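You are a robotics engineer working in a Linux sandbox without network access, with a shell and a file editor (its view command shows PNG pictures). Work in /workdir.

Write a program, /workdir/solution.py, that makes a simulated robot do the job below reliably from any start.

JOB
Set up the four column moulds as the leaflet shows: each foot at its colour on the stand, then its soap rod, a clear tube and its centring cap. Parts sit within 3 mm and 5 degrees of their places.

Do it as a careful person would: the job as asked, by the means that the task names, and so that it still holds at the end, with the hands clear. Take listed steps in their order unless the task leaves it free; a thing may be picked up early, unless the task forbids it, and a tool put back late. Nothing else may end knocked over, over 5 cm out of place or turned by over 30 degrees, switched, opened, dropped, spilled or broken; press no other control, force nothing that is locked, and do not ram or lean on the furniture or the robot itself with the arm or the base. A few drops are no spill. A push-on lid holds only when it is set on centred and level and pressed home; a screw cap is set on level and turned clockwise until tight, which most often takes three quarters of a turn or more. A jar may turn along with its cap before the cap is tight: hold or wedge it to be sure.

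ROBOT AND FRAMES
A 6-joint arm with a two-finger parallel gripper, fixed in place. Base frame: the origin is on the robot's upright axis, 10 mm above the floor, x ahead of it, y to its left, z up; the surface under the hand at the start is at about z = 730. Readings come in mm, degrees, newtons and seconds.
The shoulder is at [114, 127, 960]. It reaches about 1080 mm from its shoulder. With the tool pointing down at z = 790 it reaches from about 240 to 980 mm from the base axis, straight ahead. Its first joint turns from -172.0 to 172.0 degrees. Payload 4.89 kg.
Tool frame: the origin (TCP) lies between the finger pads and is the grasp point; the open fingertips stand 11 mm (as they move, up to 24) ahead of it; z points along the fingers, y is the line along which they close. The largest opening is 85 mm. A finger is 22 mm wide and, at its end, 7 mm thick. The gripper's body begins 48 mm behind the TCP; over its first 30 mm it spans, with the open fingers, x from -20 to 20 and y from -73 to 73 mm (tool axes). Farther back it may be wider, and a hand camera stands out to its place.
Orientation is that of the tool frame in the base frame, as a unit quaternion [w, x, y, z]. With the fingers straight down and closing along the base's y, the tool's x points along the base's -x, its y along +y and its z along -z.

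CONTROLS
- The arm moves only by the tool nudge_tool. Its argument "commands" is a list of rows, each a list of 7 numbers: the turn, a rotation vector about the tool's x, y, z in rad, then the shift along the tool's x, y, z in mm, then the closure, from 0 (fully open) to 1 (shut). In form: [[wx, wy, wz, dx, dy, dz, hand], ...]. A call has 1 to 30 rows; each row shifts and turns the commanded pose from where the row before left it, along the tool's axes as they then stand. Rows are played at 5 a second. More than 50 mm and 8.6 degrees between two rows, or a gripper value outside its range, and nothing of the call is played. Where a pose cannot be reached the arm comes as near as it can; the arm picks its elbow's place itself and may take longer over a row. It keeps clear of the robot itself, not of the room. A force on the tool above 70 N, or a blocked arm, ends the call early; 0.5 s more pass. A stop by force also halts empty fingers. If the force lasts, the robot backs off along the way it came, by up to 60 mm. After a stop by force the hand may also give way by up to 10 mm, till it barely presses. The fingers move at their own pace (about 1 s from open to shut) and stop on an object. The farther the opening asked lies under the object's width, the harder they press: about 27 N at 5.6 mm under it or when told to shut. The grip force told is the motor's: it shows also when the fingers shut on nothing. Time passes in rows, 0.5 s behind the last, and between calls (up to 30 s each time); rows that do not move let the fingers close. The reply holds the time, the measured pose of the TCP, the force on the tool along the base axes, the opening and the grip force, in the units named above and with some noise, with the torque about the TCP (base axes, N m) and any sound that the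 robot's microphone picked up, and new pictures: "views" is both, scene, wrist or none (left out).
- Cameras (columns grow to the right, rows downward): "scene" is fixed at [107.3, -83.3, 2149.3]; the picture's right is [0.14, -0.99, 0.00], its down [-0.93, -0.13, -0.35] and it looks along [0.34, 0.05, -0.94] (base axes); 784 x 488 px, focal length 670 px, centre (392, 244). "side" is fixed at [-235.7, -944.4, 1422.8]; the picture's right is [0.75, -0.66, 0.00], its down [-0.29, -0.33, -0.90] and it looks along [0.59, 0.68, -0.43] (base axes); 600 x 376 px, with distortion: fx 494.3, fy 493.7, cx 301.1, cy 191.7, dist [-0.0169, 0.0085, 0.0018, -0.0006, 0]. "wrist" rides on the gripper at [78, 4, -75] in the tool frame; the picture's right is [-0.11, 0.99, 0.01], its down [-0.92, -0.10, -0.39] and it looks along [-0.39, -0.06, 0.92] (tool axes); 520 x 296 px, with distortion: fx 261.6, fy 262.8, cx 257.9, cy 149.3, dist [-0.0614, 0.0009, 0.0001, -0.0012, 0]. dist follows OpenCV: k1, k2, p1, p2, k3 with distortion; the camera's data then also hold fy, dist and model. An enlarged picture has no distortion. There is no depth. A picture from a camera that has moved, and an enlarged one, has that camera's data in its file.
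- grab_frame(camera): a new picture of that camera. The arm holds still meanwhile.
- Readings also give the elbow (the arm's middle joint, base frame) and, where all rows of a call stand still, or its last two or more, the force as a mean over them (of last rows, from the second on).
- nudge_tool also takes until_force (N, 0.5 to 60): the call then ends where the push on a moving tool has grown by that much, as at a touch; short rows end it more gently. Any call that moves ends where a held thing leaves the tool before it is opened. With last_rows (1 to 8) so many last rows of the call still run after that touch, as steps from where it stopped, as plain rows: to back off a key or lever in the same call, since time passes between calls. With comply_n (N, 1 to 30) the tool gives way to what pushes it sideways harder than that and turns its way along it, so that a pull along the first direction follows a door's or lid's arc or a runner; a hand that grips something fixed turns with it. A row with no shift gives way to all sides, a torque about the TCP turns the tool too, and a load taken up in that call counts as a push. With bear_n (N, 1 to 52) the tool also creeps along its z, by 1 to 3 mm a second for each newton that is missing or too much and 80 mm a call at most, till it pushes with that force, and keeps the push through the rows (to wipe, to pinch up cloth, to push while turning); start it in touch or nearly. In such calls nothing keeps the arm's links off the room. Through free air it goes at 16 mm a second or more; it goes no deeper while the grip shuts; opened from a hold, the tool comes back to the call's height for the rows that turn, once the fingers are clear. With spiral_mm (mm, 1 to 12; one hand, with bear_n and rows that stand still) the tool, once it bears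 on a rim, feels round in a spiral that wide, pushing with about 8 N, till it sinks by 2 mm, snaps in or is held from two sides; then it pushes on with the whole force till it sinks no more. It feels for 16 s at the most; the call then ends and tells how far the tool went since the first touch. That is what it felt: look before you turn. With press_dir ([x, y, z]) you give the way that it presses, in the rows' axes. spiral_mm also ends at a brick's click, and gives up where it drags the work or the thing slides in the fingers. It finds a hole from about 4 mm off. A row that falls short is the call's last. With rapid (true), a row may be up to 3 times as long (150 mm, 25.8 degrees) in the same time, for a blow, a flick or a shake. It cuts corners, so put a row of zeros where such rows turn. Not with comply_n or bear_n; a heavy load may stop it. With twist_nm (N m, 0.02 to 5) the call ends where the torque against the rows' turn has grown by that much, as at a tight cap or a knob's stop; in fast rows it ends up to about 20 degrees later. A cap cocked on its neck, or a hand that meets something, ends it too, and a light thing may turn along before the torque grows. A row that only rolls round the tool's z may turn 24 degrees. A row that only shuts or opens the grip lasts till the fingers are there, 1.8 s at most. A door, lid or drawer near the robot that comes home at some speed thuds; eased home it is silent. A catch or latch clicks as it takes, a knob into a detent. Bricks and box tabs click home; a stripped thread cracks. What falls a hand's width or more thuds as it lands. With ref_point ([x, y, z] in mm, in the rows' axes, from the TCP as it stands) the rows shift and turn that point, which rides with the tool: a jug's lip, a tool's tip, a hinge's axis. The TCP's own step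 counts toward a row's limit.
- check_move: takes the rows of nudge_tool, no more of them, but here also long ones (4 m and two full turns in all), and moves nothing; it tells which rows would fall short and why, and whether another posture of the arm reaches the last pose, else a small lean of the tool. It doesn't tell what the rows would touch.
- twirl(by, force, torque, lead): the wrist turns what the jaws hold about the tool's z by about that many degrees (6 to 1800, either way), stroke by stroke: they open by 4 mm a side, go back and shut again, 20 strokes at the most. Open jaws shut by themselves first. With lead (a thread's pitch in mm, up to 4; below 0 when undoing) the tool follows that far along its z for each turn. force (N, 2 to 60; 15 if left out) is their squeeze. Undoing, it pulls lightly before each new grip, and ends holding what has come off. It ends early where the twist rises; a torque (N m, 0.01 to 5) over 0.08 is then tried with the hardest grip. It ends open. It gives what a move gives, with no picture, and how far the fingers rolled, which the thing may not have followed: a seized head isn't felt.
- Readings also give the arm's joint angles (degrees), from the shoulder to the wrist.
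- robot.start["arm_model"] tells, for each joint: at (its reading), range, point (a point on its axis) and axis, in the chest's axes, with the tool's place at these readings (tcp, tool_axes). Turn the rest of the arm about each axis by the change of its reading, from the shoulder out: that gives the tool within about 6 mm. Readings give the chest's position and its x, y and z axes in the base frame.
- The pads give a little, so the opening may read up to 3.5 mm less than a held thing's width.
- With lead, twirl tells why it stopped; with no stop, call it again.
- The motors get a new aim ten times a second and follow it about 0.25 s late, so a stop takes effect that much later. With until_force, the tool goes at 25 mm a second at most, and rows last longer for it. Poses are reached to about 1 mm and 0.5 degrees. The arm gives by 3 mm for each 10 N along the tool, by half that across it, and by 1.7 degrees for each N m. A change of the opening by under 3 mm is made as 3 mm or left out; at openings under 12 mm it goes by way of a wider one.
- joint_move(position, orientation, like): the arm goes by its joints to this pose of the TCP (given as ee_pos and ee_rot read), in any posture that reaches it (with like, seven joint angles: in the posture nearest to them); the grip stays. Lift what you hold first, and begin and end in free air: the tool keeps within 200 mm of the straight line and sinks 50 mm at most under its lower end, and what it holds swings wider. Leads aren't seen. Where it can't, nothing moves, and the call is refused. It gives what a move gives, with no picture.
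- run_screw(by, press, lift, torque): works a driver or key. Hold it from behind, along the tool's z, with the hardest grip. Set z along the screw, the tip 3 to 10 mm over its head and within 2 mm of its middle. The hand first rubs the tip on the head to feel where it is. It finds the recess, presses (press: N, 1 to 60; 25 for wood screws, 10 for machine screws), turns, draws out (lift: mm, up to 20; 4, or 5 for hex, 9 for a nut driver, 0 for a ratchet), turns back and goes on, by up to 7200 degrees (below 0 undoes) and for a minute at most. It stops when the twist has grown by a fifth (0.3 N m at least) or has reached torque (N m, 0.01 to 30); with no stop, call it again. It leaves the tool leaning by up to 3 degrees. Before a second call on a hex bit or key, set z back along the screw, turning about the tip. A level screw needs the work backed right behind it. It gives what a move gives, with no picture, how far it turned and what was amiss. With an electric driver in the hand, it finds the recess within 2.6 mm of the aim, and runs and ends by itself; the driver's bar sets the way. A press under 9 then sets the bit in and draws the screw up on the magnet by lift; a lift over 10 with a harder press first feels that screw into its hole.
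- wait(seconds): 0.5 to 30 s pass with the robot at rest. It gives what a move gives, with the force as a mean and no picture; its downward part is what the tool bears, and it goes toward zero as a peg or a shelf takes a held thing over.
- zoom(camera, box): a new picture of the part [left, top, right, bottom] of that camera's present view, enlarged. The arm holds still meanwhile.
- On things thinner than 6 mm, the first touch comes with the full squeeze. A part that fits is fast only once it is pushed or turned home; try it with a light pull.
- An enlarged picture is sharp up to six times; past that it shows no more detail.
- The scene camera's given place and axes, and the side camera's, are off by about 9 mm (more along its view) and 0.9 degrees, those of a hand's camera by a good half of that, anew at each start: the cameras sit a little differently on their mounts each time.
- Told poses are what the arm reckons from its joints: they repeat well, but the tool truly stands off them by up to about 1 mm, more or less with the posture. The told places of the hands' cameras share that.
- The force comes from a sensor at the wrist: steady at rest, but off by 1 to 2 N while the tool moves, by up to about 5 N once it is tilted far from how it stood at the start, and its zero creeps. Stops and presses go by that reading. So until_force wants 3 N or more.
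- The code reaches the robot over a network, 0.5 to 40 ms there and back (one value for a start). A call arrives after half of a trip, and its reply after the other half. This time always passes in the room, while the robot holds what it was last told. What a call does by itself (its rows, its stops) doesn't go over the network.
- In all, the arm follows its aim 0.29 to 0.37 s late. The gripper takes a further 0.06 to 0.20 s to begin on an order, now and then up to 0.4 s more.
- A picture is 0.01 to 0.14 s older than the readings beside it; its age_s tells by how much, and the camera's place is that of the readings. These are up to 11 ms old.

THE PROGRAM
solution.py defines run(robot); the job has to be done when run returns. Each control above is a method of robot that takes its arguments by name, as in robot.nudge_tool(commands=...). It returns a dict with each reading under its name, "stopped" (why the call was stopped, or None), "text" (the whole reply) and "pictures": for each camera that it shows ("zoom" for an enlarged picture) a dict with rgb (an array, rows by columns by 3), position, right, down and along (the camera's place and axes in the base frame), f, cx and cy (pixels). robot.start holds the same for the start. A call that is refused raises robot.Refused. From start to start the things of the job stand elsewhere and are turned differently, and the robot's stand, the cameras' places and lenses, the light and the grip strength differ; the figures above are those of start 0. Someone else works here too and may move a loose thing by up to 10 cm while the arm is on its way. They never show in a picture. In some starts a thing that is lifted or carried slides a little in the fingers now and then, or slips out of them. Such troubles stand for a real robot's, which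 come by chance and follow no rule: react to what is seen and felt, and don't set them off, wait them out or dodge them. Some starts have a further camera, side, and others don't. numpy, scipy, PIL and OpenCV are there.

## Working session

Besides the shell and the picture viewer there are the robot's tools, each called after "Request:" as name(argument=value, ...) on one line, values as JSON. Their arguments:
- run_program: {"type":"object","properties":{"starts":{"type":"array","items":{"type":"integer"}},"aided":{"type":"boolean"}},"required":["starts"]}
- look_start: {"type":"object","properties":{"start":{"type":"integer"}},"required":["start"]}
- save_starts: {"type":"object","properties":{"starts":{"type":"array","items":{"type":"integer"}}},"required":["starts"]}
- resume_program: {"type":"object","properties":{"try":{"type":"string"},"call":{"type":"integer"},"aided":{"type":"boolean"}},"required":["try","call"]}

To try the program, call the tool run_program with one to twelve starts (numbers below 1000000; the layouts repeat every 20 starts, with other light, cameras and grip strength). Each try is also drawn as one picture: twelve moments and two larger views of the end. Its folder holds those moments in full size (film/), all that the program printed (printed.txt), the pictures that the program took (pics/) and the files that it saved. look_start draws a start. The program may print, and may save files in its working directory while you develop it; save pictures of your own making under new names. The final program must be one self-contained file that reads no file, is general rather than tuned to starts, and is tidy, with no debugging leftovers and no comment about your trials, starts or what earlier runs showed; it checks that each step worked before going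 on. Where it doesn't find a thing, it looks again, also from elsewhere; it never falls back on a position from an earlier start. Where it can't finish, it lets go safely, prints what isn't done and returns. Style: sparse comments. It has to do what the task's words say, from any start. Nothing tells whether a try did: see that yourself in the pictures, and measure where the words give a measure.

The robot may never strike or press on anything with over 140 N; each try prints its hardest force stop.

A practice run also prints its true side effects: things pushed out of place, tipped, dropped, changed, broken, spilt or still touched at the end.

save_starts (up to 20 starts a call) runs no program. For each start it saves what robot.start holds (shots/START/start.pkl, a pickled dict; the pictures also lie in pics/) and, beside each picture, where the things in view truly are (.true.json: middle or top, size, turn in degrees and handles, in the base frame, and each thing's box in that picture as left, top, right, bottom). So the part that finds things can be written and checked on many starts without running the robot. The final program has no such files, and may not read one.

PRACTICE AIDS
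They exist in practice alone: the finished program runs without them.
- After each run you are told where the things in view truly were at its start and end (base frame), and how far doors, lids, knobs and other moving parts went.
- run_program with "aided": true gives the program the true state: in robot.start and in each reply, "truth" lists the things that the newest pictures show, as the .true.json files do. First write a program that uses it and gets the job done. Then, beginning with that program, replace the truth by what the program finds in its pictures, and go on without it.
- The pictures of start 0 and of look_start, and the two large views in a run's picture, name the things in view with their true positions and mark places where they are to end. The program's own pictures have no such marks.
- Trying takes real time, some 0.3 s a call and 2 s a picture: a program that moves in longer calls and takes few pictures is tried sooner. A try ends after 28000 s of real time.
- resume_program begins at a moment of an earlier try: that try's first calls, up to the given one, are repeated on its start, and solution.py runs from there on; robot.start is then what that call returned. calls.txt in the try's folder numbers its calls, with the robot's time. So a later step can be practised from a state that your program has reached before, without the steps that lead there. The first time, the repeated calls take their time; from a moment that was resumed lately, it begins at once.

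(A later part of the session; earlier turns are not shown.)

```bash
cd /workdir && cat dev/p2_vision.py dev/lib.py dev/tile.py dev/ed.py dev/base0.py; cat solution.py; nproc; free -g
```

```text
class Thing:
    """A part of the kit and what is known of its place."""

    def __init__(self, kind, colour, shape):
        self.kind, self.colour, self.shape = kind, colour, shape
        self.scale = .96
        self.pose = None

    def points(self, pose, local):
        return apply(pose, np.multiply(local, self.scale))

    def middle(self, pose=None):
        return self.points(self.pose if pose is None else pose, self.shape.middle)

    def posed(self, attitude, middle):
        return frame(attitude[:3, :3], middle - attitude[:3, :3] @ self.shape.middle * self.scale)

    def hides(self, pose, points, eye):
        back = inverse(pose)
        return self.shape.hides(apply(back, points) / self.scale, apply(back, eye) / self.scale)


# ---------------------------------------------------------------- pictures

class Camera:
    """What has been learnt about a camera: the error of its told pose and its white."""

    def __init__(self):
        self.error = np.eye(4)
        self.white = np.ones(3)


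class View:
    """An undistorted picture; screens are (thing, test) pairs for what blocks the sight."""

    def __init__(self, picture, camera, screens=()):
        self.rgb, self.camera, self.screens = np.asarray(picture['rgb']), camera, screens
        self.f = picture['f']
        self.centre = np.array([picture['cx'], picture['cy']]) - .5
        self.size = np.array(self.rgb.shape[1::-1])
        axes = Rotation.from_matrix(np.c_[picture['right'], picture['down'], picture['along']])
        self.told = frame(axes.as_matrix(), picture['position'])

    @property
    def pose(self):
        return self.told @ self.camera.error

    def project(self, points):
        q = apply(inverse(self.pose), points)
        return self.centre + self.f * q[..., :2] / np.maximum(q[..., 2:], 1)

    def on_plane(self, pixels, z):
        pose = self.pose
        rays = np.insert((pixels - self.centre) / self.f, 2, 1, -1) @ pose[:3, :3].T
        return pose[:3, 3] + rays * (z - pose[2, 3]) / rays[..., 2:]

    def shows(self, pixels, border=3):
        return ((pixels > border) & (pixels < self.size - 1 - border)).all(-1)

    @cached_property
    def channels(self):
        """Brightness and two colour differences, each in units of its noise."""
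        mix = np.float32([[.3, .59, .11], [.5, -.42, -.08], [-.17, -.33, .5]])
        image = cv2.GaussianBlur(self.rgb.astype(np.float32) @ mix.T, (0, 0), .9)
        grain = abs(image[2::3, 2::3] - image[:-2:3, 2::3] - image[2::3, :-2:3] + image[:-2:3, :-2:3])
        noise = np.median(grain[grain[..., 0] > 0], axis=0)
        return image / np.hypot(noise, np.float32([.3, .15, .15]))

    def edges_of(self, thing, pose):
        """A thing's visible edge points, with their pixels, normals and lengths in the picture."""
        eye = self.pose[:3, 3]
        index = thing.shape.seen_from(apply(inverse(pose), eye) / thing.scale)
        points = thing.points(pose, thing.shape.points[index])
        pixels = self.project(points)
        along = self.project(points + thing.shape.tangents[index] @ pose[:3, :3].T) - pixels
        length = np.linalg.norm(along, axis=1) * distance(points, eye) / self.f
        keep = self.shows(pixels) & (length > .15)
        for owner, hides in self.screens:
            if owner is not thing:
                keep[keep] = ~hides(points[keep], eye)
        return points[keep], pixels[keep], unit(along[keep, ::-1] * (-1, 1)), length[keep]

    def edges_across(self, pixels, normals, reach):
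        """Offsets and strengths (0 to 1) of the picture's edges along each normal."""
        steps = np.arange(-reach - 2, reach + 3, dtype=np.float32)
        line = pixels[:, None] + steps[:, None] * normals[:, None]
        aside = normals[:, None, ::-1] * (-2, 2)
        a, b, c = (cv2.remap(self.channels, (line + k * aside).astype(np.float32), None,
                             cv2.INTER_LINEAR, borderMode=cv2.BORDER_REPLICATE) for k in (-1, 0, 1))
        profile = (a + b + c) / 3
        slope = np.linalg.norm(profile[:, 2:] - profile[:, :-2], axis=2)
        askew = np.linalg.norm((a - c)[:, 2:-2], axis=2) / 2
        before, here, after = slope[:, :-2], slope[:, 1:-1], slope[:, 2:]
        peak = (here >= before) & (here > after)
        offsets = steps[2:-2] + peak * (after - before) / (2 * np.maximum(2 * here - before - after, 1e-6))
        nearby = ndimage.maximum_filter1d(here, 9, axis=1)
        return offsets, peak * here ** 2 / (here ** 2 + 9 + (2.5 * askew) ** 2 + (.2 * nearby) ** 2)


def mosaic(whole, tiles):
    """Joins enlarged pictures of one view, each at the brightness that the whole picture has there."""
    f = tiles[0]['f']
    corners = np.array([np.add((-t['cx'], -t['cy']), k * np.array(t['rgb'].shape[1::-1])) * f / t['f']
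                        for t in tiles for k in (0, 1)])
    centre, size = -corners.min(0), tuple(np.ptp(corners, axis=0).astype(int))

    def spread(picture, image, border=cv2.BORDER_REPLICATE):
        k = f / picture['f']
        origin = centre - .5 - k * (np.array([picture['cx'], picture['cy']]) - .5)
        return cv2.warpAffine(image, np.c_[k * np.eye(2), origin], size, borderMode=border)

    coarse = spread(whole, np.asarray(whole['rgb']))
    total, weights = coarse * np.float32(.01), np.full(coarse.shape[:2], .01, np.float32)
    for tile in tiles:
        ramps = [np.minimum(np.arange(n), np.arange(n)[::-1]).clip(0, 25) for n in tile['rgb'].shape[:2]]
        weight = spread(tile, np.outer(*ramps).astype(np.float32), cv2.BORDER_CONSTANT)
        x, y, w, h = cv2.boundingRect((weight > 0).astype(np.uint8))
        box = np.s_[y:y + h, x:x + w]
        image = spread(tile, np.asarray(tile['rgb']))[box]
        gain = np.median((coarse[box][::4, ::4] + 1.) / (image[::4, ::4] + 1.), axis=(0, 1))
        total[box] += image * gain * weight[box][..., None]
        weights += weight
    rgb = (total / weights[..., None] + .5).clip(0, 255).astype(np.uint8)
    return dict(tiles[0], rgb=rgb, cx=centre[0], cy=centre[1])


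# ---------------------------------------------------------------- fitting shapes to pictures

FREE = (10, 10, 10, 10, 10, 20)
LEVEL = (10, 10, 10, 0, 0, 10)
SLIDING = (10, 10, .3, 0, 0, 10)


class Matches:
    """The picture's edges near a thing's edge points, and how those points move with the unknowns."""

    def __init__(self, view, thing, pose, width):
        points, pixels, normals, self.length = view.edges_of(thing, pose)
        camera = view.pose
        q = apply(inverse(camera), points)
        local = np.c_[normals, -(normals * q[:, :2]).sum(1) / q[:, 2]]
        world = local @ camera[:3, :3].T
        lever = points - thing.middle(pose)
        self.jacobian = np.c_[world, np.radians(np.cross(lever, world)), (lever * world).sum(1) / 100,
                              -local, -np.radians(np.cross(q, local))]
        pixel = q[:, 2:] / view.f
        self.width = np.maximum(width, .7 * pixel)
        self.offsets = self.strengths = np.zeros((0, 1))
        if len(points):
            offsets, self.strengths = view.edges_across(pixels, normals, int(2.5 * width / pixel.mean()) + 3)
            self.offsets = offsets * pixel

    def weights(self, step):
        miss = self.offsets - (self.jacobian @ step)[:, None]
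        return self.strengths * np.exp(-.5 * (miss / self.width) ** 2)

    def equations(self, step):
        weights = self.weights(step)
        weights *= self.length[:, None] / (weights.sum(1, keepdims=True) + .3) / self.width ** 2 / 10
        return (self.jacobian.T * weights.sum(1)) @ self.jacobian, (weights * self.offsets).sum(1) @ self.jacobian


def fit(thing, pose, views, freedom=FREE, widths=(2, 1, .5, .25), axes=np.eye(4), scale=0., camera=(0, 0)):
    """Moves a thing's edges onto those in the pictures; gives its pose and the share that match.

    freedom is the expected error of the pose (shift, turn) in the given axes, scale that of the
    thing's size in percent, camera that of the camera's mount. The last two are changed in place.
    """
    spread = np.diag(np.r_[freedom, scale, np.repeat(camera, 3)].astype(float))
    spread[:3], spread[3:6] = axes[:3, :3] @ spread[:3], axes[:3, :3] @ spread[3:6]
    spent = np.zeros(13)
    for width in (*widths, widths[-1]):
        matches = [Matches(view, thing, pose, width) for view in views]
        step = np.zeros(13)
        for _ in range(5):
            matrices, sides = zip(*(m.equations(step) for m in matches))
            change = np.linalg.solve(spread.T @ sum(matrices) @ spread + np.eye(13), sum(sides) @ spread - spent)
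            step = spread @ change
        spent += change
        middle = thing.middle(pose) + step[:3]
        thing.scale *= 1 + step[6] / 100
        pose = thing.posed(turn(*step[3:6]) @ pose, middle)
        views[0].camera.error = views[0].camera.error @ shift(*step[7:10]) @ turn(*step[10:])
    matched = sum(m.weights(step).max(1) @ m.length for m in matches)
    return pose, matched / (sum(m.length.sum() for m in matches) + 20)
import sys,glob,pickle,time
sys.path.insert(0,'/workdir/dev')
from tile import tile
for _f in sorted(glob.glob('/workdir/dev/p[0-9]_*.py')): exec(compile(open(_f).read(),_f,'exec'))
np.set_printoptions(suppress=True,precision=2,linewidth=170)
def draw(view,items,k=2,crop=None,gain=1):
    im=cv2.resize(np.ascontiguousarray(view.rgb[:,:,::-1]),None,fx=k,fy=k,interpolation=cv2.INTER_CUBIC)
    if gain!=1: im=np.clip((im-np.median(im,axis=(0,1)))*gain+110,0,255).astype(np.uint8)
    for th,pose in items:
        P,u,n,L=view.edges_of(th,pose)
        if not len(P): continue
        w=Matches(view,th,pose,.25).weights(np.zeros(13)).max(1)
        for p,s in zip((u+.5)*k-.5,w): cv2.circle(im,tuple((p*16).astype(int).tolist()),12,(255,255,255) if s>.4 else (255,0,255),-1,cv2.LINE_AA,4)
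    if crop:
        c=((view.project(items[0][0].middle(items[0][1]))+.5)*k); im=cv2.getRectSubPix(im,crop,(float(round(c[0])+.5),float(round(c[1])+.5)))
    return im
def fmt(th,T): return f'{th.middle(T).round(1)} yaw {yaw_of(T):.1f} tilt {tilt_of(T):.1f}'
def make(name):
    c=name.split()[0]
    if 'stand' in name: return Thing('stand',None,stand_shape())
    if 'tube' in name: return Thing('tube',None,tube_shape())
    k=name.split()[-1]; return Thing(k,c,globals()[k+'_shape'](c))
import sys,cv2,numpy as np
def tile(ims,cols,out,scale=1):
    h=max(i.shape[0] for i in ims);w=max(i.shape[1] for i in ims)
    rows=(len(ims)+cols-1)//cols
    M=np.zeros((rows*h,cols*w,3),np.uint8)
    for k,i in enumerate(ims):
        M[k//cols*h:k//cols*h+i.shape[0],k%cols*w:k%cols*w+i.shape[1]]=i
    if scale!=1: M=cv2.resize(M,None,fx=scale,fy=scale,interpolation=cv2.INTER_AREA if scale<1 else cv2.INTER_CUBIC)
    cv2.imwrite(out,M)
if __name__=='__main__':
    tile([cv2.imread(f) for f in sys.argv[4:]],int(sys.argv[2]),sys.argv[1],float(sys.argv[3]))
def ed(f,*pairs):
    f='/workdir/dev/'+f; s=open(f).read()
    for a,b in zip(pairs[::2],pairs[1::2]):
        assert s.count(a)==1,(s.count(a),a); s=s.replace(a,b)
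    open(f,'w').write(s)
import pickle, json
import numpy as np
from scipy.spatial.transform import Rotation as Rot

def quat_R(q):
    return Rot.from_quat([q[1], q[2], q[3], q[0]]).as_matrix()

def down(yaw):
    return Rot.from_euler('z', yaw, degrees=True).as_matrix() @ np.diag([-1., 1., -1.])

class Arm:
    def __init__(s, robot):
        s.r = robot; s.last = robot.start; s.hand = 0.
    @property
    def p(s): return np.array(s.last['ee_pos'], float)
    @property
    def R(s): return quat_R(s.last['ee_rot'])
    def go(s, p, R=None, step=45, **kw):
        R0, p0 = s.R, s.p
        R = R0 if R is None else R
        p = np.array(p, float)
        w = Rot.from_matrix(R0.T @ R).as_rotvec()
        if np.linalg.norm(w) > 1 and abs(w[2]) > .99*np.linalg.norm(w):
            q1 = lambda p: np.degrees(np.arctan2(p[1], p[0]-60) - np.arcsin(134/np.hypot(p[0]-60, p[1])))
            q7 = s.last['joint angles'][6] + np.degrees(w[2]) + q1(p) - q1(p0)
            if abs(q7) > 180: w = w*(1-2*np.pi/np.linalg.norm(w))
        n = int(max(1, np.ceil(np.linalg.norm(p - p0) / step), np.ceil(np.degrees(np.linalg.norm(w)) / 8.3)))
        rows = []
        Rc = R0
        for i in range(n):
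            rows.append([*(w / n), *(Rc.T @ (p - p0) / n), s.hand])
            Rc = Rc @ Rot.from_rotvec(w / n).as_matrix()
        for i in range(0,n,30):
            s.last = s.r.nudge_tool(commands=[[float(x) for x in r] for r in rows[i:i+30]], **kw)
            if s.last['stopped']: break
        if VERB: print('go', p, '->', s.last['ee_pos'], np.degrees(Rot.from_matrix(s.R.T @ R).as_rotvec()).round(2), s.last['stopped'], s.last['clock'], s.last['joint angles'])
        return s.last

def project(c, P):
    d = np.atleast_2d(P) - c['position']
    z = d @ c['along']; x = d @ c['right'] / z; y = d @ c['down'] / z
    if 'dist' in c:
        k1, k2, p1, p2, k3 = c['dist']; r2 = x*x + y*y
        g = 1 + k1*r2 + k2*r2*r2
        x, y = x*g + 2*p1*x*y + p2*(r2+2*x*x), y*g + p1*(r2+2*y*y) + 2*p2*x*y
    return np.c_[c['cx'] + c['f']*x, c['cy'] + c.get('fy', c['f'])*y]

class Rig(Arm):
    def __init__(s, robot):
        super().__init__(robot)
        c = robot.start['pictures']['wrist']; s.c0 = c
        s.ct = s.R.T @ (c['position'] - s.p)
        s.cR = s.R.T @ np.c_[c['right'], c['down'], c['along']]
        s.data = []
    def cam(s):
        c = dict(s.c0); M = s.R @ s.cR
        c.update(position=s.p + s.R @ s.ct, right=M[:,0], down=M[:,1], along=M[:,2])
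        return c
    def view_from(s, P, d, yaw, off, tilt=0):
        R = down(yaw) @ Rot.from_euler('y', tilt, degrees=True).as_matrix()
        ray = R @ np.array([-np.sin(np.radians(off)), 0, np.cos(np.radians(off))])
        s.go(np.array(P) - d*ray - R @ s.ct, R)
        s.last = s.r.wait(seconds=0.5)
        if VERB: print('   settled', s.last['ee_pos'], np.degrees(Rot.from_matrix(s.R.T @ R).as_rotvec()).round(2))
    def shot(s, tag, P, rad):
        c = s.cam(); u = project(c, P)[0]
        h = max(25, c['f']*rad/((np.array(P)-c['position']) @ c['along'])); h = min(h,148); w = h*520/296
        x0 = np.clip(u[0]-w, 0, 520-2*w); y0 = np.clip(u[1]-h, 0, 296-2*h)
        r = s.r.zoom(camera='wrist', box=[int(x0), int(y0), int(x0+2*w), int(y0+2*h)])
        s.data.append(dict(tag=tag, pic=r['pictures']['zoom'], p=s.p, R=s.R, width=s.last['gripper_width'], joints=s.last['joint angles']))
VERB=False
import pickle, json
import numpy as np
from scipy.spatial.transform import Rotation as Rot

def quat_R(q):
    return Rot.from_quat([q[1], q[2], q[3], q[0]]).as_matrix()

def down(yaw):
    return Rot.from_euler('z', yaw, degrees=True).as_matrix() @ np.diag([-1., 1., -1.])

class Arm:
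    def __init__(s, robot):
        s.r = robot; s.last = robot.start; s.hand = 0.
    @property
    def p(s): return np.array(s.last['ee_pos'], float)
    @property
    def R(s): return quat_R(s.last['ee_rot'])
    def go(s, p, R=None, step=45, **kw):
        R0, p0 = s.R, s.p
        R = R0 if R is None else R
        p = np.array(p, float)
        w = Rot.from_matrix(R0.T @ R).as_rotvec()
        if np.linalg.norm(w) > 1 and abs(w[2]) > .99*np.linalg.norm(w):
            q1 = lambda p: np.degrees(np.arctan2(p[1], p[0]-60) - np.arcsin(134/np.hypot(p[0]-60, p[1])))
            q7 = s.last['joint angles'][6] + np.degrees(w[2]) + q1(p) - q1(p0)
            if abs(q7) > 180: w = w*(1-2*np.pi/np.linalg.norm(w))
        n = int(max(1, np.ceil(np.linalg.norm(p - p0) / step), np.ceil(np.degrees(np.linalg.norm(w)) / 8.3)))
        rows = []
        Rc = R0
        for i in range(n):
            rows.append([*(w / n), *(Rc.T @ (p - p0) / n), s.hand])
            Rc = Rc @ Rot.from_rotvec(w / n).as_matrix()
        for i in range(0,n,30):
            s.last = s.r.nudge_tool(commands=[[float(x) for x in r] for r in rows[i:i+30]], **kw)
            if s.last['stopped']: break
        if VERB: print('go', p, '->', s.last['ee_pos'], np.degrees(Rot.from_matrix(s.R.T @ R).as_rotvec()).round(2), s.last['stopped'], s.last['clock'], s.last['joint angles'])
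        return s.last

def project(c, P):
    d = np.atleast_2d(P) - c['position']
    z = d @ c['along']; x = d @ c['right'] / z; y = d @ c['down'] / z
    if 'dist' in c:
        k1, k2, p1, p2, k3 = c['dist']; r2 = x*x + y*y
        g = 1 + k1*r2 + k2*r2*r2
        x, y = x*g + 2*p1*x*y + p2*(r2+2*x*x), y*g + p1*(r2+2*y*y) + 2*p2*x*y
    return np.c_[c['cx'] + c['f']*x, c['cy'] + c.get('fy', c['f'])*y]

class Rig(Arm):
    def __init__(s, robot):
        super().__init__(robot)
        c = robot.start['pictures']['wrist']; s.c0 = c
        s.ct = s.R.T @ (c['position'] - s.p)
        s.cR = s.R.T @ np.c_[c['right'], c['down'], c['along']]
        s.data = []
    def cam(s):
        c = dict(s.c0); M = s.R @ s.cR
        c.update(position=s.p + s.R @ s.ct, right=M[:,0], down=M[:,1], along=M[:,2])
        return c
    def view_from(s, P, d, yaw, off, tilt=0):
        R = down(yaw) @ Rot.from_euler('y', tilt, degrees=True).as_matrix()
        ray = R @ np.array([-np.sin(np.radians(off)), 0, np.cos(np.radians(off))])
        s.go(np.array(P) - d*ray - R @ s.ct, R)
        s.last = s.r.wait(seconds=0.5)
        if VERB: print('   settled', s.last['ee_pos'], np.degrees(Rot.from_matrix(s.R.T @ R).as_rotvec()).round(2))
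    def shot(s, tag, P, rad):
        c = s.cam(); u = project(c, P)[0]
        h = max(25, c['f']*rad/((np.array(P)-c['position']) @ c['along'])); h = min(h,148); w = h*520/296
        x0 = np.clip(u[0]-w, 0, 520-2*w); y0 = np.clip(u[1]-h, 0, 296-2*h)
        r = s.r.zoom(camera='wrist', box=[int(x0), int(y0), int(x0+2*w), int(y0+2*h)])
        s.data.append(dict(tag=tag, pic=r['pictures']['zoom'], p=s.p, R=s.R, width=s.last['gripper_width'], joints=s.last['joint angles']))
VERB=False
def run(robot):
    a = Rig(robot)
    strip=lambda r:r['pictures']['zoom']
    out=dict(start=robot.start,scene=[],wrist=[])
    a.go([*a.p[:2],1085]); a.go([400,min(a.p[1],-250),1085],down(0)); a.go([220,-450,1085],down(0))
    r=robot.grab_frame(camera='scene'); c=r['pictures']['scene']; out['whole']=c; out['truth']=r['truth']
    k=np.linalg.norm(c['position']-[600,-80,750])/c['f']/.68
    X,Y=np.meshgrid(np.arange(270,941,20),np.arange(-610,461,20))
    u=project(c,np.c_[X.ravel(),Y.ravel(),X.ravel()*0+780]); u=u[(u>0).all(1)&(u<[784,488]).all(1)]
    size=np.array([784,488])/k; lo,hi=u.min(0),u.max(0); n=np.ceil((hi-lo-size*.06)/(size*.94)).astype(int)
    for x in np.linspace(lo[0],hi[0]-size[0],n[0]):
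        for y in np.linspace(lo[1],hi[1]-size[1],n[1]):
            if ((u>[x,y])&(u<size+[x,y])).all(1).sum()>3:
                out['scene'].append(strip(robot.zoom(camera='scene',box=[float(v) for v in (x,y,x+size[0],y+size[1])])))
    for x,y in ((480,-420),(520,-130),(480,170)):
        a.go([x,y,1085],down(0)); a.last=robot.wait(seconds=.5)
        r=robot.zoom(camera='wrist',box=[0,0,520,296]); out['truth']+=r['truth']
        w=[strip(r)]
        if y<-400:
            for bx in (0,245):
                for by in (0,139): w.append(strip(robot.zoom(camera='wrist',box=[bx,by,bx+275,by+157])))
        out['wrist'].append(w)
    if abs(robot.start['ee_pos'][0]-287.2)<.2:
        s=robot.start['pictures']['side']; P=np.array([480,-250,1000.]); v=P+[0,0,60]-s['position']; v/=np.linalg.norm(v)
        z=np.array([0,0,-1.]); z-=v*(z@v); z/=np.linalg.norm(z); out['hand']=[]
        for R,h in ((np.c_[v,np.cross(z,v),z],0),(np.c_[v,np.cross(z,v),z],.3),(np.c_[v,np.cross(z,v),z],.7),(np.c_[np.cross(v,z),v,z],.3)):
            a.hand=h; a.go(P,R); a.go(P,R); a.last=robot.wait(seconds=1); u=project(s,P-70*z)[0]
            out['hand'].append((strip(robot.zoom(camera='side',box=[int(u[0]-90),int(u[1]-56),int(u[0]+90),int(u[1]+56)])),a.p,a.R,a.last['gripper_width']))
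    print(len(out['scene']),round(k,1))
    pickle.dump(out, open('data.pkl','wb'))
2
               total        used        free      shared  buff/cache   available
Mem:               3           0           3           0           0           3
Swap:              0           0           0
```

```bash
cd /workdir && cat dev/t5.py dev/t2.py; ls shots | head -30; ls shots/0 shots/0/pics; python3 -c "
import json
for t in json.load(open('shots/2/pics/000_scene.true.json')): print(t)
" | head -30; ls runs; python3 -c "
import pickle
d=pickle.load(open('dev/sv/2.pkl','rb'));print(d.keys()); s=d['start']; print({k:v for k,v in s.items() if k not in('pictures','text','truth')}); print(d['m']['rgb'].shape)"
```

```text
from lib import *
def lc(px,w):
    l=np.log(px/w+3); return np.c_[l[:,0]-l[:,1],l[:,2]-l[:,1]]
canvas=np.full((900,1000,3),255,np.uint8); BG=dict(yellow=(0,200,230),red=(0,0,255),purple=(200,0,150),green=(0,160,0))
def plot(ab,c):
    u=np.c_[400+ab[:,0]*300,250-ab[:,1]*300].astype(int).clip(0,[999,899]); canvas[u[:,1],u[:,0]]=c
for i in (8,2,10,4,7,16,18,3):
    d=pickle.load(open(f'dev/sv/{i}.pkl','rb')); cam=Camera(); v=View(d['m'],cam); t=[t for t in d['T'] if 'stand' in t['name']][0]
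    th=make(t['name']); th.scale=sc=t['size'][0]/331; P=th.posed(turn(z=t['yaw']),np.array(t['centre']))
    Q,s=max((fit(th,shift(x,y)@P,[v],(10,10,20,0,0,2),(4,2,1,.5)) for x in range(-24,25,8) for y in range(-24,25,8)),key=lambda r:r[1])
    cam.error=inverse(v.told)@P@inverse(Q)@v.told
    im=cv2.GaussianBlur(v.rgb,(0,0),1); at=lambda X:(lambda u:im[u[:,1],u[:,0]].astype(float))(v.project(X).round().astype(int).clip(0,v.size-1))
    w=np.median(at(th.points(P,[(x,44,21) for x in range(-150,150,5)])),0); w/=w[1]
    print(i,round(s,2),(Q-P)[:3,3],'white',w)
    for t in d['T']:
        n=t['name']
        if n.split()[0] in BG:
            o=make(n); o.scale=sc; T=o.posed(turn(z=t['yaw']),np.array(t['centre'])); T,s=max((fit(o,shift(x,y)@T,[v],FREE,(3,2,1,.5)) for x in (-5,0,5) for y in (-5,0,5)),key=lambda r:r[1])
            c=np.argwhere(ndimage.minimum_filter(o.shape.solid,3))[::301,::-1]*.5+.25+o.shape.low
            plot(lc(at(o.points(T,c)),w),BG[o.colour]); print(f'{n[0]}{o.kind} {s:.2f}',end=' ')
    print()
    X=np.random.rand(4000,3)*(500,900,0)+(400,-550,750); C=np.array([t['centre'] for t in d['T'] if t['name'].split()[0] in BG])
    plot(lc(at(X[(distance(X[:,None,:2],C[:,:2]).min(1)>60)&(X[:,0]<760)&(abs(apply(inverse(P),X)[:,1]+37)>15)]),w),(90,90,90))
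for k in np.arange(-2,2.1,.5):
    cv2.line(canvas,(int(400+k*300),0),(int(400+k*300),900),(200,200,200) if k else 0); cv2.line(canvas,(0,int(250-k*300)),(1000,int(250-k*300)),(200,200,200) if k else 0)
cv2.imwrite('my/t.png',canvas)
from lib import *
D,st=pickle.load(open('dev/d8.pkl','rb')); cam=Camera(); cam.error,sc,PO=pickle.load(open('dev/fit8.pkl','rb'))
def ks(h,c): return np.array([(-h,-h),(c,-h),(h,-c),(h,h),(-h,h)],float)
def sec(c,p): return {'yellow':lambda:polygon((p['sR'],p['sr']),10,90),'red':lambda:mirrored([(0,p['h0']),(p['h1x'],p['h1y']),(p['h2x'],p['h2y']),(p['h3x'],p['h3y']),(p['h4x'],p['h4y']),(0,p['h5'])]),'purple':lambda:polygon(p['hex'],6),'green':lambda:mirrored([(0,-p['l0']),(p['l1x'],-p['l1y']),(p['l2'],0),(p['l1x'],p['l1y']),(0,p['l0'])])}[c]()
def stand(c,p):
    walls=[block(rectangle(p['L'],p['W']),21,p['b'])]
    for k in range(4):
        walls+=[Wall(KEYED_SQUARE+(78*k-117+p['px'],p['py']),[(p['o'],21),(p['i'],p['z1']),(p['i'],p['z0'])],1,1),Wall(rectangle(p['lw'],p['lh'])+(78*k-117+p['lx'],p['ly']),[(0,p['lz'])],-1,1)]
    return Shape(walls,4.)
K=dict(stand=(stand,dict(L=332,W=104,b=1,px=0,py=8.5,o=2,i=.6,z1=19,z0=13,lw=40,lh=16,lx=0,ly=-36.5,lz=21.3)),
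foot=(lambda c,p:Shape([Wall(ks(p['h'],p['c']),[(-p['b0'],0),(0,p['b0']),(0,p['z']-p['b']),(-p['b'],p['z'])],-1,1),Wall(circle(p['r']),[(0,p['z']),(0,p['z2']),(-p['rb'],p['top'])],1,1),Wall(SECTION[c],[(p['o'],p['top']),(p['i'],p['z3']),(p['i'],p['z4'])],1,1)]),dict(h=27,c=13,b0=1.2,b=1.2,z=20,r=22,z2=32.6,rb=1.4,top=34,o=1.9,i=.6,z3=32,z4=20)),
rod=(lambda c,p:Shape([Wall(sec(c,p),[(-p['b'],0),(0,p['bz']),(0,108-p['bz']),(-p['b'],108)],-1,1)]),dict(b=1.3,bz=1.3,sR=14,sr=8.2,h0=-12,h1x=9,h1y=-2.5,h2x=13,h2y=4.5,h3x=11.2,h3y=10,h4x=5.5,h4y=11.2,h5=7,hex=12.5,l0=14,l1x=6.3,l1y=7.6,l2=8)),
tube=(lambda c,p:Shape([Wall(circle(p['R']),[(0,0),(0,p['H'])],-1,1),Wall(circle(p['r']),[(0,p['H']),(0,0)],1,-1)]),dict(R=25.5,r=22.6,H=90)),
cap=(lambda c,p:Shape([block(circle(p['R']),16,p['b']),Wall(circle(p['r']),[(p['rb'],16),(0,16-p['rb']),(0,p['rb']),(p['rb'],0)],1,-1),Wall(circle(p['hub']),[(0,p['hz']),(0,p['ht'])],-1,1),Wall(SECTION[c],[(p['o'],p['ht']),(p['i'],p['z']),(p['i'],p['z2'])],1,-1)]+[Wall((rectangle(p['sw'],9.5)+(0,22.25))@turn(z=360*k/max(2,SYMMETRY[c]))[:2,:2],[(0,p['sz']),(0,p['st'])],-1,1) for k in range(max(2,SYMMETRY[c]))]),dict(R=29.1,b=.8,r=26.1,rb=.8,hub=17.8,hz=10,ht=16,o=1.7,i=.9,z=15,z2=10,sw=5,sz=10,st=16)))
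for kind,(mk,p) in K.items():
    names=[n for n in PO if n.endswith(kind)]
    V={n:[View(d['pic'],cam) for d in D if d['tag']==(n if kind!='stand' else 'stand')] for n in names}
    def score(p,keep=False):
        s=0
        for n in names:
            th=Thing(kind,None,mk(n.split()[0],p)); th.scale=sc; T,q=fit(th,PO[n],V[n],widths=(.2,)); s+=q
            if keep: PO[n]=T
        return s/len(names)
    best=score(p); s0=best
    for st_ in (.4,.4,.2,.1):
        for k in p:
            for d in (st_,-st_):
                q=dict(p); q[k]=round(q[k]+d,2); s=score(q)
                if s>best+1e-4: best,p=s,q; break
        score(p,True); best=score(p)
    print(kind,round(s0,3),round(best,3),p)
0
1
10
11
12
13
14
15
16
17
18
19
2
3
4
5
6
7
8
9
shots/0:
pics
start.pkl

shots/0/pics:
000_scene.json
000_scene.png
000_scene.true.json
000_side.json
000_side.png
000_side.true.json
000_wrist.json
000_wrist.png
000_wrist.true.json
time_s
things
002_start8
003_start8
004_start8
005_start8
006_start10
006_start16
006_start18
006_start2
006_start3
006_start4
006_start7
006_start8
dict_keys(['start', 'scene', 'wrist', 'whole', 'truth', 'T', 'm'])
{'stopped': None, 'clock': 0.0, 'ee_pos': [456.4, -88.3, 1045.5], 'ee_rot': [0.001, 0.0, 1.0, -0.001], 'wrist_force': [0.0, 0.0, 0.0], 'moment': [0.0, 0.0, 0.0], 'gripper_width': 85.1, 'grasp_force': 0.0, 'joint angles': [-31.8, -13.5, 0.0, 116.2, 102.7, 90.0, -31.8], 'elbow': [-21.0, 58.2, 1373.1], 'chest position': [-0.3, -0.0, 960.1], 'chest axes': [[1.0, 0.0003, 0.0], [-0.0003, 1.0, 0.0], [0.0, 0.0, 1.0]], 'arm_model': {'at': [-31.83, -13.54, 0.0, 116.18, 102.73, 90.04, -31.8], 'range': [[-170.0, 170.0], [-95.0, 112.0], [0.0, 0.0], [2.0, 164.0], [-66.0, 273.0], [-170.0, 170.0], [-175.0, 175.0]], 'point': [[60.0, 0.0, 0.0], [132.8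, 117.3, 0.0], [132.8, 117.3, 0.0], [-20.9, 58.4, 413.2], [304.1, -143.3, 327.4], [371.1, -35.4, 327.4], [456.1, -88.3, 227.6]], 'axis': [[0.0, 0.0, 1.0], [0.5273, 0.8497, 0.0], [0.0, 0.0, 0.0], [0.5273, 0.8497, 0.0], [-0.5273, -0.8497, 0.0], [-0.8497, 0.5273, -0.0016], [0.001, -0.0015, -1.0]], 'slides': [False, False, False, False, False, False, False], 'tcp': [456.3, -88.5, 85.5], 'tool_axes': [[-1.0, 0.0004, -0.001], [0.0004, 1.0, -0.0015], [0.001, -0.0015, -1.0]]}}
(1082, 1755, 3)
```

```bash
cd /workdir && cat > dev/t6.py <<'E'
from lib import *
d=pickle.load(open('/workdir/dev/sv/2.pkl','rb'))
cv2.imwrite('/workdir/my/a.png',d['m']['rgb'][:,:,::-1])
E
cd dev && python3 t6.py
```

```text
(no output)
```

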